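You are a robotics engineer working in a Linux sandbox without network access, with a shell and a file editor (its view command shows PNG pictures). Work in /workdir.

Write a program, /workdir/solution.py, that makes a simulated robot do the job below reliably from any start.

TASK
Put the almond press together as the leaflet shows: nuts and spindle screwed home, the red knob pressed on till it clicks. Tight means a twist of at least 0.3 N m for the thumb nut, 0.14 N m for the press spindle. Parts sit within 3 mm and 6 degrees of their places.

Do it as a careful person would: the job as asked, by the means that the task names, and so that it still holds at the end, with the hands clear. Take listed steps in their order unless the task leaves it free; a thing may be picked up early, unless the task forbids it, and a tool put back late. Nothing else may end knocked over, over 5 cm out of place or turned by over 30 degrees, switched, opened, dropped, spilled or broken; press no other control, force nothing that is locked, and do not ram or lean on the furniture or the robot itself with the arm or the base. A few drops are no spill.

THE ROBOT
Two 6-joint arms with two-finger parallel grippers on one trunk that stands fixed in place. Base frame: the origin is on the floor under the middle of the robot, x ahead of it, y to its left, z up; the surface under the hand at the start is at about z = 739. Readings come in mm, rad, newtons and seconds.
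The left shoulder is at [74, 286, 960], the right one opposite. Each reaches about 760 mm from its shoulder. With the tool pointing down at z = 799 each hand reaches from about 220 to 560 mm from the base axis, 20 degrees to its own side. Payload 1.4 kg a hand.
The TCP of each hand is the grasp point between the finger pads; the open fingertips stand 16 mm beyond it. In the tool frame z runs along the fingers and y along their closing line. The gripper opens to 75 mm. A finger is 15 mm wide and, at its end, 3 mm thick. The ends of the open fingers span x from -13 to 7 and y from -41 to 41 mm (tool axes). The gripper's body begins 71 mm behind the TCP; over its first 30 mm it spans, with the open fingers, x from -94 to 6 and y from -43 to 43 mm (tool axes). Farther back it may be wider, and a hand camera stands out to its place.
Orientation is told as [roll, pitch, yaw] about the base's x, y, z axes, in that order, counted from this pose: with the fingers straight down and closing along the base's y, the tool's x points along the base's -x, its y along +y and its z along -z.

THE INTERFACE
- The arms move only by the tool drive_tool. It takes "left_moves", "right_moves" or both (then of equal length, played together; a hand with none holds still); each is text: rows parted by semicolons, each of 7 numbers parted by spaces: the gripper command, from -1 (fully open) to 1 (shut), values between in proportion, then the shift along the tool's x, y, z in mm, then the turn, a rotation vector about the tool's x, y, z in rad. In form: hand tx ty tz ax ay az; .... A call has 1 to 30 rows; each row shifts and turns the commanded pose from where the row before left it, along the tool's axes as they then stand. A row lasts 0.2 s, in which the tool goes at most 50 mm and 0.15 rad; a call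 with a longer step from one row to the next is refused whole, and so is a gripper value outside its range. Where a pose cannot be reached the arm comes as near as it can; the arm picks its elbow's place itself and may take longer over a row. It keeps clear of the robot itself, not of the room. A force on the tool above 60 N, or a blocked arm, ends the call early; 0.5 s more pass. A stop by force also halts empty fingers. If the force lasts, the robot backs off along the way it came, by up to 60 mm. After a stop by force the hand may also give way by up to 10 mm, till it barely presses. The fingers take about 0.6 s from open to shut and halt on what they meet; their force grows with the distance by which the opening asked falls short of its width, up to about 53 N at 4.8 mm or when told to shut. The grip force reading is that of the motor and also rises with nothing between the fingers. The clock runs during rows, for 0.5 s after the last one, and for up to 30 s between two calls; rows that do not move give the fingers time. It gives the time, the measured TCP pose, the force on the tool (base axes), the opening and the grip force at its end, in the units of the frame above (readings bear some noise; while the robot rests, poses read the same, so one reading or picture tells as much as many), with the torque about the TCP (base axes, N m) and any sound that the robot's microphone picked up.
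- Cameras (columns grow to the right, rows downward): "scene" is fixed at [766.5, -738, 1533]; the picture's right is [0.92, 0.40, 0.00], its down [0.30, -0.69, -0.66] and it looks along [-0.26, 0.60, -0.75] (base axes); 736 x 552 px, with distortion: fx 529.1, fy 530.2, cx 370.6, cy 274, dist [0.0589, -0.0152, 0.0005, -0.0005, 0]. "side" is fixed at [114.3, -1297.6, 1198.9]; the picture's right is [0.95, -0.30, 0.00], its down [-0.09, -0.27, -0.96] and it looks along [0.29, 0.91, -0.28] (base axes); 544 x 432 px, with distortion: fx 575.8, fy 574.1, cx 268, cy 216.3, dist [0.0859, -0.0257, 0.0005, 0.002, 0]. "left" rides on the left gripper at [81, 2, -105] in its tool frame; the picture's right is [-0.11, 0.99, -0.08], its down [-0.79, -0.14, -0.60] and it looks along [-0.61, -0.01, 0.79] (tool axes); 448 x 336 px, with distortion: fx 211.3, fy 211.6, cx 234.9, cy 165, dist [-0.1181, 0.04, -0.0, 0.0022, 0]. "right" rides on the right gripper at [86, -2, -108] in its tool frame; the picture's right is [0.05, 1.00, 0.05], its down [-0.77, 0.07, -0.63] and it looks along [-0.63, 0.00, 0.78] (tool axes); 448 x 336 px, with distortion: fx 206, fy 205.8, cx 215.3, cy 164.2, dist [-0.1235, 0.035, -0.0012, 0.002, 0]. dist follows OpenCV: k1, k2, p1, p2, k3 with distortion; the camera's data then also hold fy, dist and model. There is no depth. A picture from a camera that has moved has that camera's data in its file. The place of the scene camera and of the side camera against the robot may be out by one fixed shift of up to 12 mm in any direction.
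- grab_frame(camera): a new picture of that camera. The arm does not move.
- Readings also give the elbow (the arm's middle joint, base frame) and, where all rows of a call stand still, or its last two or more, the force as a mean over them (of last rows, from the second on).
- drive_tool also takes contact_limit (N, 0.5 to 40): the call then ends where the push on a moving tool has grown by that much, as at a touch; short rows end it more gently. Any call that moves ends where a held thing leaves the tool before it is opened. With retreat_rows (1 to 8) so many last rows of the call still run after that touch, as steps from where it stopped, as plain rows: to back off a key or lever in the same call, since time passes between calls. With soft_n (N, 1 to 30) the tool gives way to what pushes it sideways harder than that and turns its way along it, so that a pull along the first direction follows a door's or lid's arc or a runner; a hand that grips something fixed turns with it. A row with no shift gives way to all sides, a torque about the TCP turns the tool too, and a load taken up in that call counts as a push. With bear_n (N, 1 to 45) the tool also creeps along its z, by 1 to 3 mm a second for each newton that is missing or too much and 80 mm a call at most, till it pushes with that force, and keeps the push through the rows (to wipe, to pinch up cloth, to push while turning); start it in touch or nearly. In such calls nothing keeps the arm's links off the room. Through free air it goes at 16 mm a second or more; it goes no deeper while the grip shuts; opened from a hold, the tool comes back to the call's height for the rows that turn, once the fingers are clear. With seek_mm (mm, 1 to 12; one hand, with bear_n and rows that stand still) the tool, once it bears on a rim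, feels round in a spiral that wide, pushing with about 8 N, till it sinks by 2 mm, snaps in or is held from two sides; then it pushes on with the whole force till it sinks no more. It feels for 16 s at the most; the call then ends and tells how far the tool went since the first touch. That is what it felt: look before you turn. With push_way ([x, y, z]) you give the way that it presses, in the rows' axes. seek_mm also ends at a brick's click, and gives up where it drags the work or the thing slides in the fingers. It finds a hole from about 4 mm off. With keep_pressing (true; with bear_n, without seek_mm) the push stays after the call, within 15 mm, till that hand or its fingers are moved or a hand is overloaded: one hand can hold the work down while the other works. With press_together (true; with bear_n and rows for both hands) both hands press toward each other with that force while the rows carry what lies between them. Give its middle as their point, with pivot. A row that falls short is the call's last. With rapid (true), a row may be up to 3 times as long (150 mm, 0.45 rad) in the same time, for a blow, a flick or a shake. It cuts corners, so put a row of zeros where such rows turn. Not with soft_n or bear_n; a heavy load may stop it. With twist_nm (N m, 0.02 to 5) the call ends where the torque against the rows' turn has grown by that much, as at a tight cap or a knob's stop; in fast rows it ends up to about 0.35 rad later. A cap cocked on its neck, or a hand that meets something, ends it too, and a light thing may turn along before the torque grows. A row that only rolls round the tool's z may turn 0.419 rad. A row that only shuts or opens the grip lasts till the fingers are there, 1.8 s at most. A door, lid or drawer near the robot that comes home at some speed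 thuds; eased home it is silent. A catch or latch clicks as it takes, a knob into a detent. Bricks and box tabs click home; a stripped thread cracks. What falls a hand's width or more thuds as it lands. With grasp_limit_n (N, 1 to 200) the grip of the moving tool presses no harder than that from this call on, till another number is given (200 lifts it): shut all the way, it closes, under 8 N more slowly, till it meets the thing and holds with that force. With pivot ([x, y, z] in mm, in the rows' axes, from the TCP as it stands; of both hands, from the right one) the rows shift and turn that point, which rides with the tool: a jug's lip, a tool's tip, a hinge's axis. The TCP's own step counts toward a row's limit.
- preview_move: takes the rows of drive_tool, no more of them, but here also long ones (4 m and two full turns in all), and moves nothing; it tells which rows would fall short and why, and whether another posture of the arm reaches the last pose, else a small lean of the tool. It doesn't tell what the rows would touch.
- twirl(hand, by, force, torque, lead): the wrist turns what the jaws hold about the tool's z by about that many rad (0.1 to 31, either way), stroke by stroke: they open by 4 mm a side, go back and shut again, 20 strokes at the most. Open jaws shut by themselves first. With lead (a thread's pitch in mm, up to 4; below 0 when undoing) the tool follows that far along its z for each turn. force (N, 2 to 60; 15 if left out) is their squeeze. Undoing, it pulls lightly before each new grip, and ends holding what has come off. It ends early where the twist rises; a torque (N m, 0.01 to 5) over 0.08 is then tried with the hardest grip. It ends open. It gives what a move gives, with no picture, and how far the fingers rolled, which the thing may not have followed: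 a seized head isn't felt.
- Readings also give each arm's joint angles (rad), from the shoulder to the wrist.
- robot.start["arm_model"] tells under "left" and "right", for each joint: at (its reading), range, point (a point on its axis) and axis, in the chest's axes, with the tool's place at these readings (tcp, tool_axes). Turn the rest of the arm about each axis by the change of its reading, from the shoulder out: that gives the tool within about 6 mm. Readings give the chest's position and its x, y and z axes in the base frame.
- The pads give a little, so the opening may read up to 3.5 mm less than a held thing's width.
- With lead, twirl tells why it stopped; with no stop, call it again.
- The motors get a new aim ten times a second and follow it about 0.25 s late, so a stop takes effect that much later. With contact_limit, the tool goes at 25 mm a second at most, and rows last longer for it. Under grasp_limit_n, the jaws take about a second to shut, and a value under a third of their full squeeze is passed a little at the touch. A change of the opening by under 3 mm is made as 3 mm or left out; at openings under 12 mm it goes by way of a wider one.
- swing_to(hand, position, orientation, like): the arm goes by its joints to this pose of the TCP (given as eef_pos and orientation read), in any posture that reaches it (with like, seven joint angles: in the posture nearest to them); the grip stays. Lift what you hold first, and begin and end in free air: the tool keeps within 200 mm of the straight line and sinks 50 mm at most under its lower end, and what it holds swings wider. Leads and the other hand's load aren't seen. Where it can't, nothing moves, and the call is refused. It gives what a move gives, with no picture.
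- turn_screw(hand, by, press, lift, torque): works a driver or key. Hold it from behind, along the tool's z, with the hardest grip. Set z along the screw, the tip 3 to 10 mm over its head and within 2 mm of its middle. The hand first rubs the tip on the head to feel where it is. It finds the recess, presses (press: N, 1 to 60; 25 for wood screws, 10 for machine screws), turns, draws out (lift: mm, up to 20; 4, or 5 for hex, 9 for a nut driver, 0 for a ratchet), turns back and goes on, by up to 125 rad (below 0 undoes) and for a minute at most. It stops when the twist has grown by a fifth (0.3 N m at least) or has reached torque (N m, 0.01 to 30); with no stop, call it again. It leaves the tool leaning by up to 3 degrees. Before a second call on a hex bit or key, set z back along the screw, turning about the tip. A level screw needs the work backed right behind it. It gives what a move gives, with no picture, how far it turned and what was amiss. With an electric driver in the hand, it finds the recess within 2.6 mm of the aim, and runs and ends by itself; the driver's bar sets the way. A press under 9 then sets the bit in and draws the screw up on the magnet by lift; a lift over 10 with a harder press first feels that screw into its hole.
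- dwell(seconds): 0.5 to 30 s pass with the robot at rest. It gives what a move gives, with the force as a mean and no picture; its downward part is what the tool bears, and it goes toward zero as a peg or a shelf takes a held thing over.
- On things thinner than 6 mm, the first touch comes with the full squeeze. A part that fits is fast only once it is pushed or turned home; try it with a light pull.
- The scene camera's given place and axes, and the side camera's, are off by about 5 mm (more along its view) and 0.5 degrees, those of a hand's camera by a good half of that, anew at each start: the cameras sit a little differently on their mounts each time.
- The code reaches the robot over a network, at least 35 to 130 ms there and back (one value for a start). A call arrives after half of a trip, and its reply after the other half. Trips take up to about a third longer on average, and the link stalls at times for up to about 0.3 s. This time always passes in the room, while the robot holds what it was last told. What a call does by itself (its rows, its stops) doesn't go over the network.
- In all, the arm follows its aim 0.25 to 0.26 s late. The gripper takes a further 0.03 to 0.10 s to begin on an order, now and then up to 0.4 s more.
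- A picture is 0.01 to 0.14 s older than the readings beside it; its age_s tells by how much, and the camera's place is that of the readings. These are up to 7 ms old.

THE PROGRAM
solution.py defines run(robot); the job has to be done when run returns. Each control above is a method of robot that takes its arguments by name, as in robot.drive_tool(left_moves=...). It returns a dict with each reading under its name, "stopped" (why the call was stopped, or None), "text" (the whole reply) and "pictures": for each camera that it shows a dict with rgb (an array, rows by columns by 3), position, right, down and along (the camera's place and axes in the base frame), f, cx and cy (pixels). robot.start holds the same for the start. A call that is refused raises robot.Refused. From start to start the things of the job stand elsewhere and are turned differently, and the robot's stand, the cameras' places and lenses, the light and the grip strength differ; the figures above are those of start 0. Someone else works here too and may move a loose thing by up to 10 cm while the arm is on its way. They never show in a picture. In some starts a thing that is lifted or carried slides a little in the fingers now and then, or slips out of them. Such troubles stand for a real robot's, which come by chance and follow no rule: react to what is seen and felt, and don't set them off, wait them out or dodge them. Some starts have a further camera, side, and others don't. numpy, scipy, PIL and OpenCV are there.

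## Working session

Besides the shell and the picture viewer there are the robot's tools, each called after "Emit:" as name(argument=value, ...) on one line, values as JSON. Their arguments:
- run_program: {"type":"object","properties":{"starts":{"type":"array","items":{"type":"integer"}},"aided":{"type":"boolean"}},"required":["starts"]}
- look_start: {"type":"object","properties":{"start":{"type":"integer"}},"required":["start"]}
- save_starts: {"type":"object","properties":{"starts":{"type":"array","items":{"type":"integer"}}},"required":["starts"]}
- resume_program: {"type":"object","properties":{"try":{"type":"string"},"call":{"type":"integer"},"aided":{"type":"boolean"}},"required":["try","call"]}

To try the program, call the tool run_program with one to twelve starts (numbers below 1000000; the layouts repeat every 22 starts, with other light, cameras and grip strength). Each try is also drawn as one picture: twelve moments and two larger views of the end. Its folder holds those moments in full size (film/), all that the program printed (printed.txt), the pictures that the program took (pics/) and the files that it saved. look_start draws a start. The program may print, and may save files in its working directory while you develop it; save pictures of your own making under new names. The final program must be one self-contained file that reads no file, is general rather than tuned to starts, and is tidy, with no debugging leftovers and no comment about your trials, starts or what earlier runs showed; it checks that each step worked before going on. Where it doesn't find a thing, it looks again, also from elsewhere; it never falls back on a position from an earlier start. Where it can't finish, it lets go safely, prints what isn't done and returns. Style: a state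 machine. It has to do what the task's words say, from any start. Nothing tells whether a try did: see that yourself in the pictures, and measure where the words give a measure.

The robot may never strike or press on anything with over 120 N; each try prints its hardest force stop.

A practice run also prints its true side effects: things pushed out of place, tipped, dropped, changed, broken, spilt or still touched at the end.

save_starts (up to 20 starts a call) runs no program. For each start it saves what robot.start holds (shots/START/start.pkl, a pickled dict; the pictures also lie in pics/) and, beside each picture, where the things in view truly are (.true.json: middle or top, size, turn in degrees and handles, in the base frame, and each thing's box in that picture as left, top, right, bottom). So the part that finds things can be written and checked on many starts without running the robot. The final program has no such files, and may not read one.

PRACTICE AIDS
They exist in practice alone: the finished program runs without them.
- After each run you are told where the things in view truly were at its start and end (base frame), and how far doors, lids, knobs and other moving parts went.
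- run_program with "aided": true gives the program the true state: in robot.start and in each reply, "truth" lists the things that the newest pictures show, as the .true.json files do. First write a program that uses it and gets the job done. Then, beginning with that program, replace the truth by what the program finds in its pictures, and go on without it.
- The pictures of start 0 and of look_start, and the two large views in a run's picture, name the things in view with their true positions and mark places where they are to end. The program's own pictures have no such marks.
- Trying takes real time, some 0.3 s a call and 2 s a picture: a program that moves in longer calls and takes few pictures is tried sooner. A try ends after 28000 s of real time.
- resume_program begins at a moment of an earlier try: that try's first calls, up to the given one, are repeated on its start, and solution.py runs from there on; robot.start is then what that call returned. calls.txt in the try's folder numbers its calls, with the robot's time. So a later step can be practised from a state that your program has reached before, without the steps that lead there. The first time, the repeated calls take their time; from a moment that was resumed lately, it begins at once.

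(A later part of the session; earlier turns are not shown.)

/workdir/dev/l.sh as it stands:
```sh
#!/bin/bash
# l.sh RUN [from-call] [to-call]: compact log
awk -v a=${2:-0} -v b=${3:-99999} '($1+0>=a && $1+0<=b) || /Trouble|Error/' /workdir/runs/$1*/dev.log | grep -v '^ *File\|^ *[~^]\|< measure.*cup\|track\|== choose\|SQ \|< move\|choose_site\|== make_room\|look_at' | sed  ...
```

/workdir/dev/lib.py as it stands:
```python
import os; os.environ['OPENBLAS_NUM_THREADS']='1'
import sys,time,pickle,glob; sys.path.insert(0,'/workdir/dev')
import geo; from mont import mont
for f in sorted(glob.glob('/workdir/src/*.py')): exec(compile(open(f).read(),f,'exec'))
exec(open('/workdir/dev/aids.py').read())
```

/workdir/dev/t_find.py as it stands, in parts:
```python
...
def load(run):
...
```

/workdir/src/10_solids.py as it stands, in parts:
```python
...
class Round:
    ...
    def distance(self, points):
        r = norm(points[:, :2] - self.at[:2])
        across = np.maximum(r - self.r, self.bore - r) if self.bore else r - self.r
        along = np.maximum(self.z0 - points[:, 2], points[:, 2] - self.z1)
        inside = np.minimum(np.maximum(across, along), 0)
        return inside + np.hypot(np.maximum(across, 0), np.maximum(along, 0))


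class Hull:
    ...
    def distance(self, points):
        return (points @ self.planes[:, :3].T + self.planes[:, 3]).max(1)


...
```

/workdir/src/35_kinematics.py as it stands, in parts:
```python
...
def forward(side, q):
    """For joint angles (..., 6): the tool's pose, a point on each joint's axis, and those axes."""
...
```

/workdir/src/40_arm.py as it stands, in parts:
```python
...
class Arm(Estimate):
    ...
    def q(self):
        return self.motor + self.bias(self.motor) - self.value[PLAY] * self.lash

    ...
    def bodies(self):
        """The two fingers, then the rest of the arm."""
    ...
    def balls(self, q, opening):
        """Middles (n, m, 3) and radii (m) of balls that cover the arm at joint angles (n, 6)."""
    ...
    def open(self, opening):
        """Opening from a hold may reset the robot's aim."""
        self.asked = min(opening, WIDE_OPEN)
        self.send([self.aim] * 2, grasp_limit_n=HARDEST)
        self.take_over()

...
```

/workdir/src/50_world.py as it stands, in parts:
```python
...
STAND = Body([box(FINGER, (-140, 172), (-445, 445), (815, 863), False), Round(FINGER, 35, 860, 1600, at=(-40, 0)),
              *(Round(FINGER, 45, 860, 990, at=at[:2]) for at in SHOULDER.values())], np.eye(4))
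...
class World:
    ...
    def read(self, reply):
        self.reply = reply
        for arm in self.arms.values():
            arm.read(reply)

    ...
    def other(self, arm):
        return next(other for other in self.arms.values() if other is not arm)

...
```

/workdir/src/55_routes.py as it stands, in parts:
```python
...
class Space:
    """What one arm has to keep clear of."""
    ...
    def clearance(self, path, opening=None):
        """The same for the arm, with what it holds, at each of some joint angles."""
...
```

```bash
cd /workdir && cat dev/x_job.py dev/build.py dev/harness.py; cat src/65_looking.py
```

```text
import sys,os,time,pickle,traceback,re; sys.path.insert(0,'/workdir/dev')
exec(open('/workdir/dev/aids.py').read())
np.set_printoptions(precision=1,suppress=True,linewidth=200)
USUAL=re.compile(r'^(t:|left_|right_|chest |left joints allow|right joints allow)')
class D: n=0; last=None; lastn=0; truth={}; pending=[]; w=None; f=None; depth=0; job=None; ov=True
def log(*a): print('%4d %5.0f'%(D.n,D.last['t']),' '*D.depth+' '.join(str(x) for x in a),file=D.f,flush=True)
SURVEY=[]
class Dev:
    def __init__(s,r): s.r=r; s.start=r.start; s.Refused=r.Refused
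    def __getattr__(s,name):
        f=getattr(s.r,name)
        def g(**kw):
            if name!='grab_frame': flush()
            try: r=f(**kw)
            except s.Refused as e: log('REFUSED',name,e); raise
            D.n+=1
            if D.n<=30 and s.start['t']==0:
                SURVEY.append((name,kw,r))
                if D.n==30: pickle.dump([('start',{},s.start)]+SURVEY,open('log.pkl','wb')); SURVEY.clear()
            if name!='grab_frame':
                D.last,D.lastn=r,D.n
                odd=[l for l in r['text'].splitlines() if l.strip() and not USUAL.match(l) and not ('out of reach' in l and 'grasp_limit_n' in kw)]
                if odd: log('[%s]'%name,' | '.join(odd)[:400])
            if r.get('truth'):
                new={}
                for t in r['truth']: new.setdefault(t['name'],[]).append(dict(t,n=D.n))
                for k,v in new.items(): D.truth[k]=v+[o for o in sorted(D.truth.get(k,[]),key=lambda o:-min(math.dist(o['centre'],x['centre']) for x in v))][:max(0,len(D.truth.get(k,[]))-len(v))]
            return r
        return g
def flush():
    for n,p in D.pending:
        if D.ov and D.w.known(): cv2.imwrite('ov%04d_%s.jpg'%(n,p.camera),overlay(D.w,p)[...,::-1])
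    D.pending=[]
def key(r): return '%.1f_%s'%(r['t'],'_'.join('%.0f'%x for x in [*r['left_eef_pos'],*r['right_eef_pos']]))
def true_of(t):
    c=[x for v in D.truth.values() for x in v if KIND.get(x['name'])==t.kind]
    return min(c,key=lambda x:math.dist(x['centre'],centre(t))) if c else None
def err(t):
    x=true_of(t); return centre(t)-x['centre'] if x else np.full(3,np.nan)
def tell(t,ref=None):
    x=true_of(t); ref=ref or D.w.the('base')
    s='%s at %s lean %.1f'%(t.kind,t.at.round(),np.degrees(lean(t.T)))
    if x: s+=' | relerr %s tilt %s yaw %s/%.0f%s'%(err(t)-(err(ref) if ref is not t else 0),x['tilt'],x['yaw'],np.degrees(bearing(t.T[:3,0])),'' if x['n']>=D.lastn else ' STALE')
    return s
class Pk(pickle.Pickler):
    def persistent_id(s,o):
        if isinstance(o,Dev): return 'ROBOT'
        if isinstance(o,type) and globals().get(o.__name__) is o and o.__module__==Job.__module__: return o.__name__
class Upk(pickle.Unpickler):
    def persistent_load(s,n): return D.robot if n=='ROBOT' else globals()[n]
def wrapf(owner,name,after=None,before=None):
    f=owner[name] if isinstance(owner,dict) else getattr(owner,name)
    def g(*a,**k):
        if before: log('>',name,before(*a,**k))
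        D.depth+=1
        try: r=f(*a,**k)
        finally: D.depth-=1
        if after: log('<',name,after(r,*a,**k))
        return r
    g.__name__=name
    if isinstance(owner,dict): owner[name]=g
    else: setattr(owner,name,g)
_picture=World.picture
def picture(s,c):
    p=_picture(s,c); D.pending.append((D.n,p)); return p
World.picture=picture
def force(a): return 'F %s M %s'%(np.array(D.last[a.side+'_ft_force']),D.last[a.side+'_wrist_torque'])
G=globals()
exec(open('/workdir/dev/hooks.py').read())
def run(robot):
    D.f=open('dev.log','w'); D.robot=R=Dev(robot); D.last=robot.start
    if robot.start['t']>0:
        import glob
        vec=lambda k:np.array([float(x) for x in k.split('_')]); me=vec(key(robot.start))
        path=min(glob.glob('/workdir/ck/*.pkl'),key=lambda p:norm((vec(p.split('/')[-1][:-4])-me)*[3,1,1,1,1,1,1]))
        job,D.n,D.truth=Upk(open(path,'rb')).load(); D.lastn=D.n; job.world.read(robot.start); log('RESUME',path,key(robot.start)); refresh(job)
    else: job=Job(R)
    D.w,D.job=job.world,job
    try:
        while job.state:
            flush(); w=job.world; w.reply={k:v for k,v in w.reply.items() if k!='pictures'}
            path='/workdir/ck/%s.pkl'%key(D.last)
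            if D.n and not os.path.exists(path): Pk(open(path,'wb')).dump((job,D.lastn,D.truth))
            log('== %s %s (ck %d) cpu %.0f'%(job.state.__name__,job.thing.kind if job.thing else '',D.lastn,time.process_time()))
            if stop_at(job): break
            job.step()
    except Exception: log(traceback.format_exc()); print(traceback.format_exc()[-300:])
    for c in ('left','right','scene'): job.world.picture(c)
    flush(); log('END')
    for t in job.world.known():
        if t.seat: log(tell(t),'seat off',t.at-t.seat.pose()[:3,3],true_of(t) and true_of(t)['foot_top_z'])
import glob,sys
def source(upto='99'):
    return '\n\n'.join(open(f).read().rstrip('\n')+'\n' for f in sorted(glob.glob('/workdir/src/*.py')) if f.split('/')[-1][:2]<=upto)
if __name__=='__main__':
    s=source()
    for f in sys.argv[1:]: s+='\n\n'+open(f).read()
    open('/workdir/solution.py','w').write(s); compile(s,'solution.py','exec'); print(len(s.splitlines()),'lines')
"""Development wrapper: logs calls, counts them, prints unusual reply lines."""
import pickle,time,re
USUAL=re.compile(r'^(t:|left_|right_|chest |left joints allow|right joints allow)')
class Logged:
    def __init__(s,robot,n=0):
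        s.r=robot; s.start=robot.start; s.Refused=robot.Refused; s.n=n; s.log=[('start',{},robot.start)]; s.truth=robot.start.get('truth'); s.keep=False; s.last=robot.start
    def __getstate__(s): return {'n':s.n}
    def __setstate__(s,d): s.__dict__.update(d)
    def __getattr__(s,name):
        if name.startswith('__') or name=='r': raise AttributeError(name)
        f=getattr(s.r,name)
        def g(**kw):
            s.n+=1
            try: r=f(**kw)
            except s.Refused as e: print('  REFUSED',s.n,name,e,flush=True); raise
            if name!='grab_frame':
                s.last=r
                odd=[l for l in r['text'].splitlines() if l.strip() and not USUAL.match(l)]
                if odd: print('  [%d %s]'%(s.n,name),' | '.join(odd)[:400],flush=True)
            if r.get('truth'): s.truth=r['truth']
            s.log.append((name,kw,r if s.keep else {k:v for k,v in r.items() if k!='pictures'}))
            return r
        return g
    def dump(s): pickle.dump(s.log,open('log.pkl','wb'))
# ---------------------------------------------------------------- looking

# Where the left hand stands to see its side of the table: TCP, bearing and tilt. The right hand mirrors it.
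TOUR = [((290, 280, 1015), 0.0, 0.05), ((300, 245, 1020), 1.2, 0.1), ((400, 270, 1050), 0.45, 0.4),
        ((390, 190, 1050), -0.35, 0.45), ((270, 150, 1015), -1.1, 0.05)]


def tour(arm, stray=0.0):
    """Views from the hand all over its side of the table, from places that stray by so many rad."""
    world, mirror, views = arm.world, np.sign(SHOULDER[arm.side][1]), []
    for place, toward, tilt in TOUR:
        q = inverse(arm.side, pose(hand_axes(mirror * toward, tilt), np.multiply(place, [1, mirror, 1])))
        q += stray * world.rng.uniform(-1, 1, 6) * [0.5, 0, 0, 0.5, 0, 1]
        if Space(arm).clearance(q[None])[0] > 15:
            travel(arm, q)
            views.append(View(world, arm.side))
    if arm.side == "right":
        travel(arm, tucked(1.15))
        views.append(View(world, "scene"))
    tuck(arm, 0)
    return views


def survey(world, stray=0.0):
    for arm in world.arms.values():
        tuck(arm, 0)
    views = [View(world, camera) for camera in world.fixed]
    for arm in world.arms.values():
        views += tour(arm, stray)
    make_out(world, views)


def vantage(arm, point, things=(), nearest=190.0, unlike=None):
    """Joint angles from which the hand's camera sees a point and some things well, or None.

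    `unlike` is the place of another camera whose view this one is to cross.
    """
    world, count = arm.world, 1500
    draw = functools.partial(world.rng.uniform, size=count)
    toward = bearing(point - SHOULDER[arm.side]) + draw(-1.3, 1.3)
    slant, distance = draw(0.35, 1.3), draw(nearest, nearest + 330)
    sights = hand_axes(toward, slant)[:, :, 2]
    R = hand_axes(toward + draw(-0.45, 0.45), slant - draw(0.2, 0.5))
    q = arm.solve(pose(R, point - distance[:, None] * sights - R @ arm.camera.value[:3, 3]))
    merit = 200 / distance * np.exp(-0.15 * q[:, 4] ** 2 - 0.08 * q[:, 5] ** 2)
    if unlike is not None:
        merit *= 0.3 + abs(np.sin(toward - bearing(point - unlike)))
    order = np.argsort(-np.nan_to_num(merit))
    order = order[roomy(arm, q[order])][:400]
    order = order[Space(arm).clearance(q[order], WIDE_OPEN) > 35][:40:4] if len(order) else order
    if not len(order):
        return None
    screens = [STAND, *(thing.body() for thing in world.known()), *world.other(arm).bodies()]

    def shown(i):
        camera = arm.tool_at(q[i]) @ arm.camera.value
        return np.prod([0.1 + Sighting(thing, arm.lens, camera, screens).outline.shown for thing in things])

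    return q[max(order, key=lambda i: merit[i] * shown(i))]


def look_at(arm, point, things=(), **wishes):
    """Brings the hand's camera to bear on a point. False if it cannot."""
    q = vantage(arm, point, things, **wishes)
    path = None if q is None else route(arm, q)
    if path is not None:
        arm.asked = WIDE_OPEN
        arm.follow(path, settle=3)
    return path is not None


def measure(world, cameras, things):
    """Fits things in a new picture of each camera. Gives each thing's best quality."""
    best = dict.fromkeys(things, 0.0)
    for camera in cameras:
        for thing, quality in world.fit(world.picture(camera), things).items():
            best[thing] = max(best[thing], quality)
    return best


def still_there(world, camera, thing):
    """Measures a thing on the table anew, among its neighbours. False if it is not about where it was."""
    picture, turns = world.picture(camera), len(PATCHES[thing.kind][2]) > 1
    world.anchor(picture, but=[thing])
    quality = world.track(picture, thing, [flat(across, 0.015 * across * turns, 0.3) for across in (1.5, 7)])
    return quality is None or quality >= 0.45


def search(world, thing):
    """Looks for a thing that is not where it was: first about that place, then all over the table."""
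    last, thing.found = np.array([*thing.at[:2], world.level]), False
    thing.put(world.table, thing.T, np.zeros(6))
    for arm in world.arms.values():
        make_way(arm)
    views = [View(world, "scene")]
    arm = min(world.arms.values(), key=lambda arm: arm.reach(last))
    for _ in range(2):
        if look_at(arm, last, nearest=400, unlike=views[-1].camera[:3, 3]):
            views.append(View(world, arm.side))
    weed(world, views)
    for lost in missing(world):
        find(world, lost, views, 0.3)
    weed(world, views)
    if missing(world):
        survey(world, stray=0.3)


def glance(world):
    """Looks for any loose thing that the fixed camera no longer shows where it was."""
    qualities = world.anchor(world.picture("scene"))
    doubtful = [thing for thing, quality in qualities.items() if quality < 0.28 and thing.parent is world.table]
    if doubtful:
        search(world, doubtful[0])
```

```bash
cd /workdir && ls dev; ls ck | wc -l; cat dev/t_plan.py; cat dev/aids.py | head -40
```

```text
__pycache__
aids.py
build.py
cal.pkl
cal_a.pkl
cal_b.pkl
dims.pkl
ed.py
fit0.py
fit1.py
fit2.py
fit3.py
fit4.py
geo.py
harness.py
hooks.py
l.sh
lib.py
m.py
mont.py
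plot.py
shapes_p.py
t_cache.py
t_cal.py
t_find.py
t_leaf.py
t_maps.py
t_plan.py
t_stats.py
t_top.py
t_top2.py
t_weed.py
t_zoom.py
x_e1.py
x_job.py
x_survey.py
xarm.py
182
"""Dry run of the planners on the surveyed layouts."""
exec(open('/workdir/dev/lib.py').read()); exec(open('/workdir/dev/plot.py').read())
def tiltof(T): return round(np.degrees(np.arccos(-T[2,2])))
ims=[]
for i in map(int,sys.argv[1:]):
    w=pickle.load(open(f'/workdir/cache/d{i}.pkl','rb'))[0]; w.walls=w.top.walls(); t0=time.time(); out=[]
    for t in w.things: t.seat=None
    base=w.the('base')
    try:
        for n in range(12):
            site,way=choose_site(w)
            if not way: break
            for t in way:
                r=plan_relay(w,Grips(w,t),site)
                if r: break
            else: raise Trouble('cannot clear %s'%[t.kind for t in way])
            out.append('~%s'%t.kind); t.put(w.table,r[1],flat(1))
        out.append('site %s'%site[:2,3].round())
        poses, widths, drawbacks = (np.array(column) for column in zip(*handles(w.size)))
        for arm, width in itertools.product(w.arms.values(), set(widths)):
            spaces = Space(arm, alone=True), Space(arm, but=[base], extra=[base.body(site)], alone=True)
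            costs = drawbacks[widths == width] + sum(effort(space, T @ poses[widths == width], 30 if width > 20 else 70, width + 18) for space, T in zip(spaces, (base.T, site)))
            if costs.min()<99: out.append('%s%d:%.1f'%(arm.side[0],width,costs.min()))
        old=base.T; base.put(w.table,site,flat(1)); im=topdown(w,[old],.3); cv2.putText(im,str(i),(5,20),0,.7,(255,0,0),2); ims.append(im)
        for kind,host,place,depth in STEPS:
            seat=Seat(w,kind,host,place,depth); t=next(t for t in w.all(kind) if not t.seat); s=kind+':'
            for n in range(6 if t.found and (kind in os.environ.get('K',kind)) else 0):
                g=Grips(w,t); f=g.fitting(seat); p=g.plan(f)
                if p: s+='%s%d/%.1f'%(p.arm.side[0],tiltof(p.grip),p.cost); break
                if f.min()==np.inf: s+='NOFIT'; break
                r=plan_relay(w,g,site,seat)
                h=None if r or g.plan() else hindrance(w,t)
                if h:
                    r=plan_relay(w,Grips(w,h),site); s+='~'+h.kind+' '; h.put(w.table,r[1],flat(1)); continue
                if not r:
                    p=best_pull(w,g)
                    if p.cost==np.inf: s+='NORAKE'; break
                    s+='R(%s %.1f t%d L%d %d->%d)'%(p.arm.side[0],p.cost,tiltof(p.tool),norm(p.way),*remoteness(t,np.array([t.T,p.outcome]))); t.put(w.table,p.outcome,flat(1)); ims[-1]=np.minimum(ims[-1],topdown(w,[],.3)//2+127); continue
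                s+='>%s%d/%.1f>'%(r[0].arm.side[0],tiltof(t.T@r[0].grip),r[0].cost); t.put(w.table,r[1],flat(1))
            out.append(s); t.put(base,seat.pose(),flat(1)); t.seat=seat; t.found=True
    except Trouble as e: out.append('TROUBLE %s'%e)
    print(i,'%.0fs'%(time.time()-t0),' '.join(out),flush=True)
mont(ims,4,'/workdir/v/a.png')
np.set_printoptions(precision=2,suppress=True,linewidth=200)
KIND={'press base':'base','catch cup':'cup','cup strainer':'strainer','drip pan':'pan','sieve plate':'sieve','pulp basket':'basket','press ram':'ram','thrust cap':'cap','press yoke':'yoke','spacer tube':'tube','press spindle':'spindle','press knob':'knob','thumb nut':'nut','spindle holder':'holder','almond press leaflet':'leaflet'}
HEIGHT=dict(base=200,cup=36.7,strainer=24.9,pan=23,sieve=20.2,basket=57.6,ram=65.3,cap=13.4,yoke=20.2,tube=100.7,spindle=79.7,knob=15.3,nut=16.3,holder=28.8,leaflet=266)
def centre(t,T=None): return apply(t.T if T is None else T,t.scale.value*[0,dict(pan=-19.7,leaflet=96).get(t.kind,0),HEIGHT[t.kind]/2])
def terr(t,truth,T=None):
    c=[centre(t,T)-x['centre'] for x in truth if KIND.get(x['name'])==t.kind]
    return min(c,key=norm) if c else np.full(3,np.nan)
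def overlay(w,pic,z=2,things=None):
    im=cv2.resize(np.clip(pic.rgb-12,0,255).astype('uint8'),None,fx=z,fy=z,interpolation=cv2.INTER_CUBIC)
    for s in w.sightings(pic,(things or w.known())+[Finger(a,s) for a in w.arms.values() for s in(-1,1)]):
        o=s.outline; off,cl=o.match(2)
        for u,f,c in zip(o.pixels,off,cl): cv2.circle(im,tuple(np.rint(((u+.5)*z-.5)*16).astype(int)),10,(0,255,255) if abs(f)<1.2 and c>.25 else (255,0,255),-1,cv2.LINE_AA,4)
    return im
```

```bash
cd /workdir && cat dev/lib.py; cat >> dev/lib.py <<'EOF'
class _Upk(pickle.Unpickler):
    def persistent_load(s,n): return None if n=='ROBOT' else globals()[n]
def cks(t,tol=.6):
    import glob
    return sorted([p for p in glob.glob('/workdir/ck/*.pkl') if abs(float(p.split('/')[-1].split('_')[0])-t)<tol],key=lambda p:abs(float(p.split('/')[-1].split('_')[0])-t))
def ck(run,call):
    """job at the checkpoint of a run's call"""
    t=float([l for l in open('/workdir/runs/%s/calls.txt'%run) if l.split()[0]==str(call)][0].split()[1])
    return _Upk(open(cks(t)[0],'rb')).load()
EOF
cat > /tmp/a.py <<'EOF'
exec(open('/workdir/dev/lib.py').read())
for c in (190,208,237,213,223,242,248):
    job,n,tr=ck('026_start95',c); w=job.world
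    print(c,n)
    for a in w.arms.values():
        T,p,ax=forward(a.side,a.motor); print(' ',a.side,a.motor,'elbow',p[2].round(),'wrist',p[3].round(),'knuckle',p[4].round(),'tcp',T[:3,3].round(), 'clear',Space(a).clearance(a.q[None]).round())
        m,r=a.balls(a.q[None],a.opening); d=STAND.distance(m[0])-r; print('    stand',d.min().round(),d.argmin(),m[0][d.argmin()].round(), 'other',min((b.distance(m[0])-r).min() for b in w.other(a).bodies()).round())
EOF
python3 /tmp/a.py; grep -h "would meet" runs/*/dev.log | sed -E 's/.*(the arm would meet [a-z'"'"' ]*).*/\1/' | sort | uniq -c; grep -l "would meet" runs/*/dev.log runs/*/printed.txt
```

```text
import os; os.environ['OPENBLAS_NUM_THREADS']='1'
import sys,time,pickle,glob; sys.path.insert(0,'/workdir/dev')
import geo; from mont import mont
for f in sorted(glob.glob('/workdir/src/*.py')): exec(compile(open(f).read(),f,'exec'))
exec(open('/workdir/dev/aids.py').read())
190 190
  left [ 0.21 -0.33  1.8   1.29 -0.01  0.04] elbow [  -3.  287. 1210.] wrist [ 229.  336. 1294.] knuckle [ 256.  341. 1225.] tcp [ 276.  349. 1055.] clear [40.]
    stand 50.0 74 [  28.  300. 1084.] other 79.0
  right [ 1.24  1.    1.05  0.56 -0.15 -0.3 ] elbow [ 138.  -71. 1102.] wrist [ 218.  161. 1042.] knuckle [230. 197. 978.] tcp [234. 246. 813.] clear [4.]
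    stand 4.0 41 [189. 207. 851.] other 54.0
208 208
  left [ 0.2  -0.33  1.79  1.3  -0.01  0.03] elbow [  -4.  287. 1210.] wrist [ 228.  334. 1297.] knuckle [ 255.  340. 1228.] tcp [ 276.  346. 1058.] clear [28.]
    stand 49.0 74 [  28.  301. 1083.] other 53.0
  right [ 1.24  1.02  1.02  0.56 -0.15 -0.29] elbow [ 139.  -68. 1098.] wrist [ 218.  164. 1040.] knuckle [230. 200. 976.] tcp [234. 251. 812.] clear [-5.]
    stand 4.0 41 [189. 212. 850.] other 20.0
237 237
  left [ 0.21 -0.32  1.79  1.31  0.    0.04] elbow [  -2.  287. 1210.] wrist [ 230.  336. 1295.] knuckle [ 256.  342. 1226.] tcp [ 274.  347. 1055.] clear [29.]
    stand 49.0 74 [  29.  301. 1083.] other 54.0
  right [ 1.24  1.02  1.04  0.55 -0.15 -0.28] elbow [ 139.  -69. 1099.] wrist [ 218.  163. 1039.] knuckle [230. 199. 976.] tcp [233. 250. 811.] clear [-2.]
    stand 3.0 41 [188. 211. 850.] other 23.0
213 213
  left [ 0.2  -0.33  1.79  1.3  -0.01  0.03] elbow [  -4.  287. 1210.] wrist [ 228.  334. 1297.] knuckle [ 255.  339. 1228.] tcp [ 276.  346. 1058.] clear [-0.]
    stand 49.0 74 [  27.  301. 1083.] other 25.0
  right [ 1.23  0.99  0.88  0.7  -0.15 -0.29] elbow [ 140.  -73. 1105.] wrist [ 223.  165. 1090.] knuckle [ 236.  202. 1027.] tcp [242. 257. 865.] clear [-16.]
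    stand 18.0 38 [199. 226. 887.] other 9.0
223 223
  left [ 0.2  -0.27  1.59  1.44 -0.01  0.03] elbow [  11.  290. 1214.] wrist [ 229.  334. 1333.] knuckle [ 256.  340. 1264.] tcp [ 276.  347. 1094.] clear [-10.]
    stand 52.0 74 [  35.  302. 1086.] other 15.0
  right [ 1.23  1.16  0.39  1.08 -0.16 -0.29] elbow [ 148.  -53. 1065.] wrist [ 230.  176. 1131.] knuckle [ 243.  211. 1067.] tcp [245. 258. 901.] clear [-22.]
    stand 34.0 29 [209. 238. 892.] other 3.0
242 242
  left [ 0.21 -0.32  1.79  1.31 -0.    0.04] elbow [  -2.  287. 1210.] wrist [ 230.  336. 1295.] knuckle [ 256.  342. 1226.] tcp [ 274.  347. 1055.] clear [1.]
    stand 49.0 74 [  29.  301. 1083.] other 26.0
  right [ 1.24  0.95  0.91  0.72 -0.15 -0.28] elbow [ 137.  -78. 1113.] wrist [ 220.  160. 1101.] knuckle [ 232.  197. 1038.] tcp [237. 251. 875.] clear [-15.]
    stand 20.0 35 [198. 223. 885.] other 10.0
248 248
  left [ 0.21 -0.28  1.61  1.44 -0.    0.04] elbow [   9.  289. 1214.] wrist [ 228.  336. 1330.] knuckle [ 254.  341. 1261.] tcp [ 272.  347. 1090.] clear [-12.]
    stand 51.0 74 [  34.  302. 1085.] other 13.0
  right [ 1.24  1.03  0.52  1.04 -0.16 -0.29] elbow [ 141.  -67. 1096.] wrist [ 221.  163. 1161.] knuckle [ 234.  200. 1098.] tcp [238. 252. 934.] clear [-26.]
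    stand 42.0 23 [204. 242. 907.] other -1.0
      8 the arm would meet the other arm
      3 the arm would meet the robot's body
runs/010_start28/dev.log
runs/026_start95/dev.log
```

View /workdir/runs/026_start95/film.png

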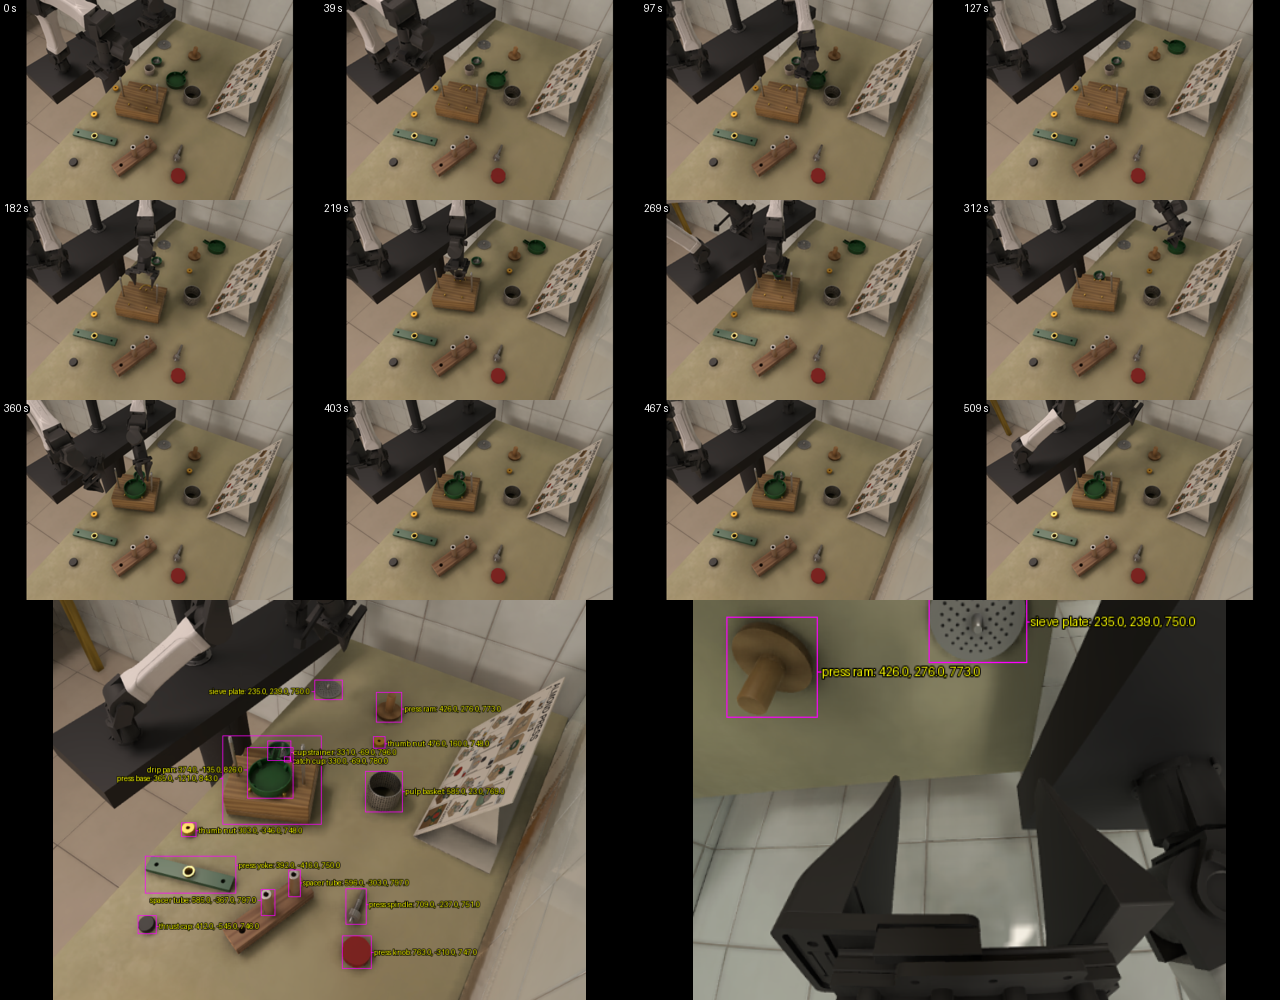

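```bash
cd /workdir && dev/l.sh 026_start104 20 232 | grep -v "weed\|== \|> search" | cut -c1-200
```

```text
 30 60 < survey size 0.991 level 738.9 base lean 0.0 | relerr [7.8 -2.5 -4.9] tilt 0
 33 86 < still_there (True, 'cup lean 0.0 | relerr [-2.7 -0.8 0.2] tilt 0'
 40 99 < grasp right miss [0.8 -0.3 -0.8] open 49.4 tilt 10 q [0.3 0.4 2.2 0.4 0.1 0.6] F [-3.9 0.3 0.9]
 43 106 < carry cup lean 1.4 | relerr [-1. -1.6 -0.1] tilt 1 q [-0.4 0.5 1.9 0.6 0. -0.1]
 49 114 < still_there (True, 'cup lean 0.0 | relerr [-2.6 -0.9 -0.8] tilt 0'
 49 114 < set_down cup lean 0.0 | relerr [-2.6 -0.9 -0.8] tilt 0
 52 128 < still_there (True, 'ram lean 0.0 | relerr [0.8 0.4 0.2] tilt 0'
 57 138 < grasp left miss [-0.2 0.8 0.7] open 21.3 tilt 10 q [-0.9 1. 1. 0.9 -0. -0.1] F [6.3 -8.4 -0.1]
 60 145 < carry ram lean 0.4 | relerr [0.8 1.4 -0. ] tilt 0 q [-0.4 0.6 1.6 0.8 -0. -0. ]
 66 154 < still_there (True, 'ram lean 0.0 | relerr [1.4 1.1 -0.3] tilt 0'
 66 154 < set_down ram lean 0.0 | relerr [1.4 1.1 -0.3] tilt 0
 69 166 < still_there (True, 'base lean 0.0 | relerr [8.3 -2.5 -3.9] tilt 0'
 72 172 < grasp right miss [0.2 0.4 -0.1] open 33.3 tilt 35 q [0.4 0.6 1.7 0.2 0.1 0.1] F [0.2 0.3 5.1]
 74 174 < measure base 0.83 base lean 0.0 | relerr [7.9 -4.5 -3.9] tilt 0
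 76 176 < measure base 0.84 base lean 0.0 | relerr [7.4 -4.2 -3.9] tilt 0
 78 180 < measure base 0.85 base lean 0.0 | relerr [6.7 -3.4 -3.9] tilt 0
 80 183 < measure base 0.86 base lean 0.0 | relerr [7.3 -3.2 -3.9] tilt 0
 82 186 < measure base 0.81 base lean 0.0 | relerr [6.6 -3.9 -4. ] tilt 0
 87 192 < still_there (True, 'base lean 0.0 | relerr [7.2 -3. -3.1] tilt 0'
 89 198 < still_there (True, 'cup lean 0.0 | relerr [-2.5 -0.8 -1.6] tilt 0'
 94 208 < grasp right miss [0.4 0.2 0.3] open 49.1 tilt 10 q [-0.4 0.6 1.9 0.5 -0. -0.1] F [-5.3 3. 0.7]
 96 210 < still_there (True, 'base lean 0.0 | relerr [6.7 -4. -3.2] tilt 0'
 98 217 < carry cup lean 0.3 | relerr [-0.8 0.3 0.6] tilt 1 q [0.5 0.3 2.2 0.5 0. 0.2]
 102 223 < watch off [-4.1 -4.3] h 14.8 F [-4.9 -4.2 1.2] cup lean 0.5 | relerr [-0.7 0.4 0.7] tilt 1
 106 225 < watch off [-0.7 -1.6] h 6.5 F [-5.4 -4.7 0.5] cup lean 0.2 | relerr [-0.1 0.1 0.3] tilt 1
 111 236 < line_up off [1.6 0.8] h 6.6 F [-1.9 -1.2 -1.6]
 112 239 < dip off [-2.5 -1.4] h -0.1 F [-4.2 -3.4 5.2]
 113 240 < lower off [-2. -1.3] h -0.1 F [0.6 -1.9 7.7]
 119 245 < inspect (True, np.True_, 'miss', array([-0.9, -0.9, 0. , 0.3, -0.3, -0. ]), 'cup lean 0.5 | relerr [-0.5 -0.3 -0.1] tilt 0')
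 120 245 > draw_in strainer lean 0.0 | relerr [1.4 -1.9 -0.5] tilt 0 right way [-46.1 -56.9 0. ] tilt 44
 124 265 < still_there (True, 'strainer lean 0.0 | relerr [-1.6 -2.2 -1.3] tilt 1'
 137 299 < search strainer lean 0.0 | relerr [0.4 -1.3 -0.4] tilt 0
 137 299 < draw_in want [662.9 -555. ]
 137 299 > draw_in strainer lean 0.0 | relerr [0.4 -1.3 -0.4] tilt 0 right way [-66.8 -62.4 0. ] tilt 43
 140 310 < still_there (True, 'strainer lean 0.0 | relerr [0.9 -1. -1.3] tilt 2'
 148 333 [drive_tool] stopped in row 9 (right hand): the held thing left the tool; the commanded pose is now the measured one
 149 333 > recover TROUBLE the right arm stopped: stopped in row 9 (right hand): the held thing left the tool; the commanded pose is now the measured one
 161 357 < search strainer lean 0.0 | relerr [1.1 -2.5 -0.4] tilt 0
 161 357 > draw_in strainer lean 0.0 | relerr [1.1 -2.5 -0.4] tilt 0 right way [-44.5 27.1 0. ] tilt 49
 164 369 < still_there (True, 'strainer lean 0.0 | relerr [-0.7 -1.5 -0.4] tilt 0'
 172 390 [drive_tool] stopped in row 11 (right hand): the held thing left the tool; the commanded pose is now the measured one
 173 391 > recover TROUBLE the right arm stopped: stopped in row 11 (right hand): the held thing left the tool; the commanded pose is now the measured one
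 186 418 < search strainer lean 0.0 | relerr [1.1 -2. -0.4] tilt 0
 186 418 > draw_in strainer lean 0.0 | relerr [1.1 -2. -0.4] tilt 0 right way [-47.1 -66.8 0. ] tilt 60
 189 428 < still_there (False, 'strainer lean 0.0 | relerr [11.1 -4. -5.4] tilt 43'
 224 509 < survey size 0.989 level 740.0 base lean 0.0 | relerr [6.7 -3.1 -3.3] tilt 0
 224 509 < search strainer lean 0.0 | relerr [12.2 -1.1 -5.4] tilt 44
 224 509 < draw_in want [720.7 -584.9]
```

View /workdir/runs/026_start104/film.png

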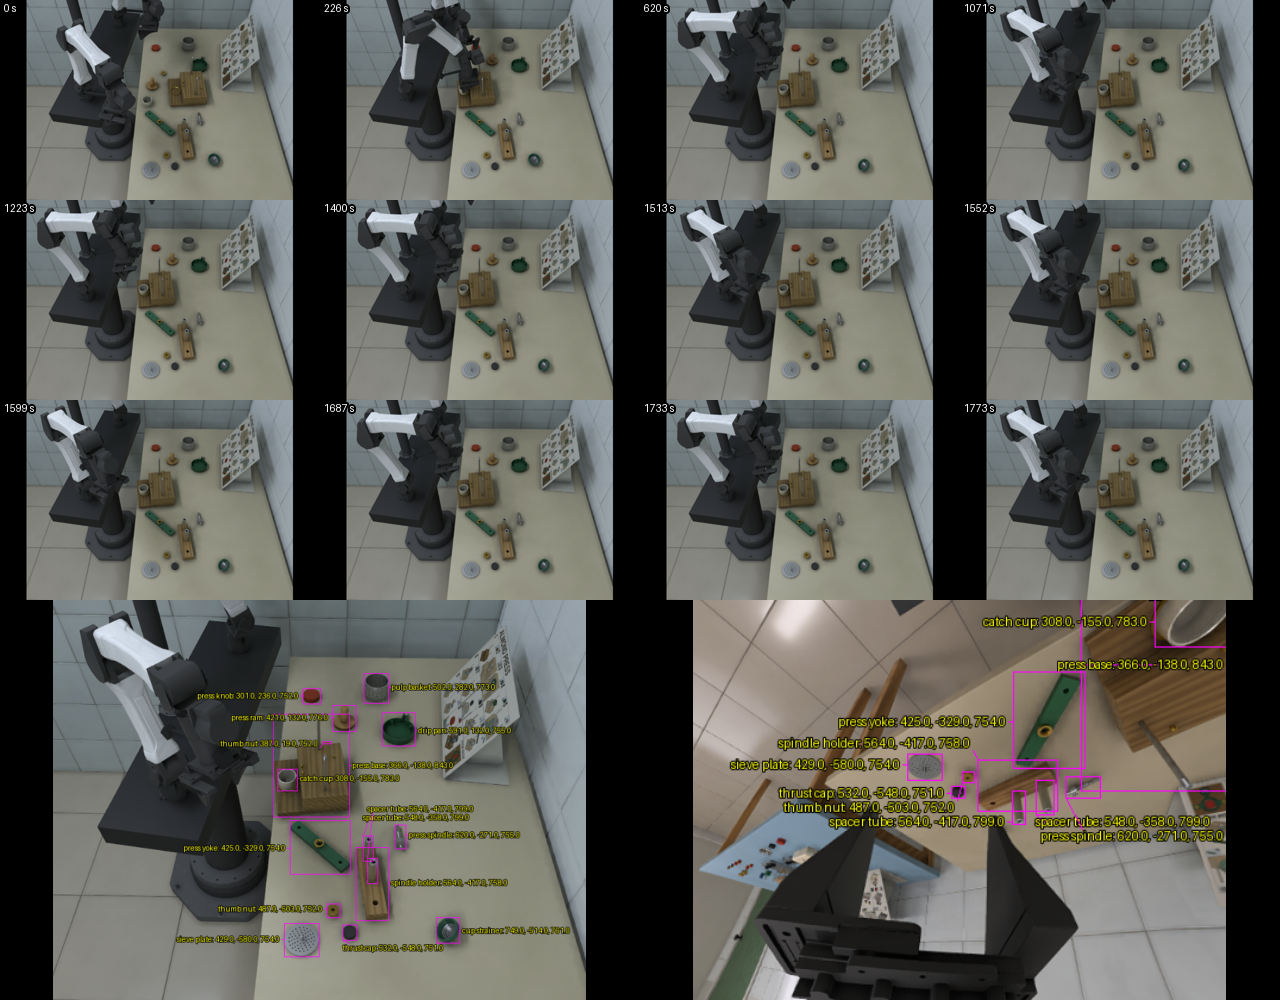

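```bash
cd /workdir && cat src/80_arranging.py src/15_shapes.py
```

```text
# ---------------------------------------------------------------- making room and bringing things within reach

FINISHED_PRESS = [*SHAPES["base"][:2], Round(MESH, 49, BLOCK_Z, 135, at=(0, AXIS_Y)),
                  box(GREEN, (-94, 94), (AXIS_Y - 16, AXIS_Y + 16), (BLOCK_Z, ROD_Z)),
                  Round(STEEL, 14, ROD_Z, 265, at=(0, AXIS_Y))]
THREADS = np.array([(0, AXIS_Y, 0), (-ROD_X, AXIS_Y, 0), (ROD_X, AXIS_Y, 0)])
BASE_CORNERS = np.array([(x, y, 0) for x in (-95, 95) for y in (-95, 95)])


def site_margins(world, sites):
    """By how many mm the base, at each of some poses, has its threads under an upright hand, stands on the table,
    and keeps off the robot's stand."""
    threads, corners = (apply(sites, world.size * points) for points in (THREADS, BASE_CORNERS))
    reach = np.array([arm.reach(threads) for arm in world.arms.values()])
    turnable = np.minimum([395, 440, 440] - reach, reach - 200).max(0)
    return np.array([turnable.min(-1), world.top.inside(corners).min(-1) + 48, corners[..., 0].min(-1) - 175])


def off_line(points, a, b):
    """Level distance of points from the line between two others."""
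    points, way = (points - a)[..., :2], (b - a)[:2]
    return norm(points - np.clip(points @ way / (way @ way), 0, 1)[..., None] * way)


def lane_gaps(base, sites, points):
    """How near the base comes to some points, by stage of its straight way and by site."""
    places = apply(inv(base.T), points)[:, :2]
    ways = np.linspace(0, 1, 12)[:, None, None] * apply(inv(base.T), sites[:, :3, 3])[:, :2]
    return abs(places - ways[:, :, None]).max(-1) - 95 * base.scale.value[0]


def choose_site(world):
    """Where the base is best drawn to, and the parts that are in its way."""
    base = world.the("base")
    spots = CELLS[::3, ::3].reshape(-1, 2)
    sites = pose(base.T[:3, :3], np.column_stack([spots, np.full(len(spots), base.at[2])]))
    sites = np.concatenate([some[site_margins(world, some).min(0) > least] for some, least in ((base.T[None], 0), (sites, 15))])
    threads, ways = apply(sites, THREADS), norm(sites[:, :3, 3] - base.at)
    far_reach = np.max([arm.reach(threads[:, 0]) for arm in world.arms.values()], axis=0)
    costs, in_way = 0.003 * ways + 3.0 * (ways > 0) + 0.012 * np.maximum(far_reach - 440, 0), {}
    costs += np.maximum([60, 48, 0] - site_margins(world, sites).T, 0) @ [0.02, 0.05, 0]
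    for thing in world.known():
        if thing.kind not in ("base", "tube") and not thing.seat:
            skin = thing.body().skin()
            gaps = lane_gaps(base, sites, skin).min(-1)
            blocks = (gaps < np.minimum(gaps[0] - 1, 22)).any(0)
            if thing.kind in HOLDS:
                arm = min(world.arms.values(), key=lambda arm: arm.reach(skin).min())
                under_arm = off_line(threads, SHOULDER[arm.side], thing.at).min(-1) < np.where(ways > 0, 105, 85)
                costs += blocks + 0.5 * np.clip(1 - gaps[-1] / 70, 0, 1) + 6 * under_arm * (arm.reach(skin).min() > 660)
                in_way[thing] = blocks
            else:
                costs += 30 * blocks + 2 * np.clip(1 - gaps[-1] / 90, 0, 1)
    if not len(costs) or costs.min() > 30:
        raise Trouble("there is no place for the base within reach")
    return sites[costs.argmin()], [thing for thing, blocks in in_way.items() if blocks[costs.argmin()]]


def free_places(world, thing, site, count):
    """Poses for a thing on the table, with room about them and off the base's way to its site; and their drawbacks."""
    base, cells = world.the("base"), CELLS[:140:2, ::2]
    points = np.column_stack([cells.reshape(-1, 2), np.full(cells[..., 0].size, world.level + 8)])
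    room = np.min([lane_gaps(base, site[None], points).min((0, 1)) - 10, world.top.inside(points) + 20, points[:, 0] - 160,
                   *(other.body().distance(points) for other in world.known() if other is not thing)], axis=0)
    reach = np.min([arm.reach(points) for arm in world.arms.values()], axis=0)
    spots = world.rng.permutation(points[(room > 35) & (abs(reach - 380) < 130)])[:12 * count]
    places = pose(rz(world.rng.uniform(0, 2 * PI, len(spots))), spots - 8 * UP) @ resting(thing)
    index = np.rint((apply(places, thing.body(np.eye(4)).skin())[..., :2] - cells[0, 0]) / (2 * CELL)).astype(int)
    gaps = room[np.ravel_multi_index(index.T, cells.shape[:2], mode="clip")].min(0)
    order = np.argsort(-np.minimum(gaps, 45), kind="stable")[:count]
    order = order[gaps[order] > 15]
    return places[order], 20 / np.minimum(gaps[order], 80) + 0.0005 * norm(spots[order] - thing.at)


def spare_places(arm):
    """Poses at which the held thing may be got rid of."""
    return free_places(arm.world, arm.held, arm.world.the("base").T, 300)[0]


def resting(thing):
    return SPINDLE_LYING if thing.kind == "spindle" else np.eye(4)


def plan_relay(world, ways, site, seat=None):
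    """A plan to take a thing, and a pose to set it down at from which it can go on to its seat. None if there is none."""
    thing = ways.thing
    places, drawbacks = free_places(world, thing, site, 30 if len(ways.turns) > 1 else 40 if thing.kind == "pan" else 400)
    if not len(places):
        return None
    there = ways.efforts(places[:, None] @ ways.turns, 35, [Body(FINISHED_PRESS, site, world.size)]).min(2)
    bringing = (ways.taking.min(1)[:, None] + there).min((0, 2))
    onward = (there + (ways.fitting(seat)[:, None] if seat else 0)).min((0, 2))
    best = (bringing + np.minimum(onward, 30 + 0.01 * norm(places[:, :3, 3] - site[:3, 3])) + drawbacks).argmin()
    plan = ways.plan(there[:, best])
    return plan and (plan, places[best])


def handles(size):
    """Grips on the base: the tool's pose in its frame, the width held, and how much worse than the best it steers."""
    for toward, tilt in itertools.product((-PI / 2, PI / 2), TILTS):
        yield grip_pose(size * np.array([0, -18.9, BLOCK_Z + 0.7]), toward, tilt), 34.2, 0.0
    for rod, toward, tilt, z in itertools.product(THREADS[1:], ALL_ROUND, TILTS, (115, 135, 155)):
        yield grip_pose(size * (rod + z * UP), toward, tilt), 7.6, 2 + 0.01 * z


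def drag(world, site):
    """Draws the base over the table to its site."""
    base = world.the("base")
    poses, widths, drawbacks = (np.array(column) for column in zip(*handles(world.size)))
    plans = []
    for arm, width in itertools.product(world.arms.values(), set(widths)):
        spaces = Space(arm, alone=True), Space(arm, but=[base], extra=[base.body(site)], alone=True)
        costs = drawbacks[widths == width] + sum(effort(space, T @ poses[widths == width], 30 if width > 20 else 70, width + 18)
                                                 for space, T in zip(spaces, (base.T, site)))
        plans.append((costs.min(), width, arm, poses[widths == width][costs.argmin()]))
    cost, width, arm, grip = min(plans, key=lambda plan: plan[0])
    if cost == np.inf:
        raise Trouble("neither hand can take hold of the base")
    rise = 30 if width > 20 else 70
    make_way(arm)
    arm.asked = WIDE_OPEN
    travel(arm, arm.solve(shift(z=rise) @ base.T @ grip))
    if not still_there(world, arm.side, base):
        search(world, base)
        return
    arm.asked = width + 18
    grasp(arm, base.T @ grip, rise - 8, width * world.size, HARDEST)
    pull = 3.0
    for length in (20, 30, *[55] * 9):
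        way = gap(base.T, site) * [1, 1, 0, 0, 0, 1]
        if norm(way[:3]) < 10:
            break
        step, before = np.array([*way[:3] * min(1, length / norm(way[:3])), 0, 0, np.clip(way[5], -0.15, 0.15)]), arm.T
        arm.follow(arm.line(nudge(base.T, step) @ grip, 30.0), wrench=np.array([*pull * unit(step[:3]) - 2 * UP, 0, 0, 0]))
        moved = gap(before, arm.T) * [1, 1, 0, 0, 0, 0]
        pull = np.clip(pull + 0.13 * (step - moved)[:3] @ unit(step[:3]), 0, 15)
        base.correct(moved)
        base.loosen(base.play(arm.T[:3, 3], flat(2, 0.15)))
        measure(world, ["scene"], [base])
    arm.relax()
    arm.open(width + 18)
    withdraw(arm, rise)
    if not still_there(world, arm.side, base):
        search(world, base)
# ---------------------------------------------------------------- the kit, at its nominal size

# In the base's axes x runs from rod to rod and the cup's shelf lies toward -y.
AXIS_Y, ROD_X, RING_Y = 33.6, 75.0, -60.4
SHELF_Z, BLOCK_Z, ROD_Z = 19.5, 70.5, 199.0

SHAPES = {
    "base": [box(WOOD, (-95, 95), (-95, 95), (0, SHELF_Z)), box(WOOD, (-95, 95), (-26.3, 95), (SHELF_Z, BLOCK_Z)),
             Round(BRASS, 30.5, SHELF_Z + 0.5, SHELF_Z + 2.5, 25.5, (0, RING_Y), "high"),
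             *[Round(STEEL, 3.8, BLOCK_Z, ROD_Z, at=(s * ROD_X, AXIS_Y)) for s in (-1, 1)],
             *[Round(BRASS, 3.8, BLOCK_Z, 78, at=(s * x, y)) for s in (-1, 1) for x, y in ((13.3, -18.9), (38.2, 72.2))]],
    "cup": [Round(CREAM, 23.3, 0, 33.5, 21, rims="low"), Round(CREAM, 25.5, 33.5, 35.8, 21.5, rims="high"),
            Round(CREAM, 22, 0, 3, rims="")],
    "strainer": [Round(GREEN, 27.3, 14, 24.3, 24), Round(STEEL, 24, 14, 15, rims=""), Round(STEEL, 15, 0, 14, rims="")],
    "pan": [Round(GREEN, 48.5, 0, 22, 45.5), Round(GREEN, 46, 0, 3, rims=""), box(GREEN, (-8, 8), (-87.6, -46), (0.3, 11))],
    "sieve": [Round(STEEL, 38.2, 0, 3.2), Round(STEEL, 4.5, 3.2, 19.8)],
    "basket": [Round(MESH, 36.5, 0, 55, 35, rims="low"), Round(MESH, 38, 55, 57, 35, rims="high")],
    "ram": [Round(WOOD, 34.1, 0, 9.5), Round(WOOD, 11.4, 9.5, 64)],
    "cap": [Round(BLACK, 15.6, 0, 12.5)],
    "tube": [Round(STEEL, 9.5, 0, 100), hole(4.5, 100)],
    "yoke": [box(GREEN, (-93.9, 93.9), (-15.3, 15.3), (0, 12.5)), Round(BRASS, 12.6, 12.5, 19.5), hole(6, 19.5),
             hole(4.7, 12.5, (-ROD_X, 0)), hole(4.7, 12.5, (ROD_X, 0))],
    "nut": [Round(BRASS, 14, 6, 15.5), Round(BRASS, 8.5, 0, 6, rims="low"), hole(3.5, 15.5)],
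    "spindle": [Round(STEEL, 5, 0, 28, rims="low"), Round(STEEL, 6, 28, 55.5, rims=""), Round(STEEL, 13.1, 55.5, 69.5),
                Round(STEEL, 4.5, 69.5, 79.5, rims="high")],
    "knob": [Round(RED, 27.3, 0, 14.5)],
    "holder": [box(WOOD, (-91, 91), (-24.1, 24.1), (0, 27.8)), hole(6, 27.8, (62.7, 0))],
    "leaflet": [Hull(CREAM, [(x, y, z) for x in (-210, 210) for y, z in ((0, 0), (163, 266), (168, 263), (5, 0))],
                     [(0, 4), (0, 1), (4, 5), (1, 5)]),
                box(CREAM, (-190, 190), (8, 190), (0, 2), False)],
}
# The flanks of the lying spindle mirror the table, so from afar only a grey core of it shows.
SPINDLE_CORE = [Round(SHINE, 5.5, -1, 55, rims="low"), Round(SHINE, 12, 55, 70), Round(SHINE, 4.5, 70, 80, rims="high")]


def finger(s):
    tip = [(8.9, 0, 14.7), (8.9, s * 1.0, 14.7), (-6.5, 0, 14.7), (-6.5, s * 1.0, 14.7)]
    knee = [(8.9, 0, -14.6), (8.9, s * 6.4, -14.6), (-26.2, 0, -14.6), (-26.2, s * 4, -14.6)]
    root = [(8.9, s * 23.5, -56), (-44.7, 0, -42), *itertools.product((8.9, -60), (0, s * 24), (-70,))]
    return [Hull(FINGER, tip + knee, [(0, 2), (1, 5), (2, 6)]), Hull(FINGER, knee + root, [(1, 4), (2, 5)]),
            box(FINGER, (-96, -50), (0, s * 22), (-68, -54), False)]


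FINGERS = {s: finger(s) for s in (-1, 1)}
PALM = [box(FINGER, (-94, 7), (-48, 48), (-100, -61), False), Round(FINGER, 30, -200, -100, at=(-44, 0)),
        box(FINGER, (-15, 65), (-8, 8), (-124, -108), False)]
HAND_CAMERA = [box(FINGER, (-13, 13), (-13, 13), (-26, -2), False)]
```

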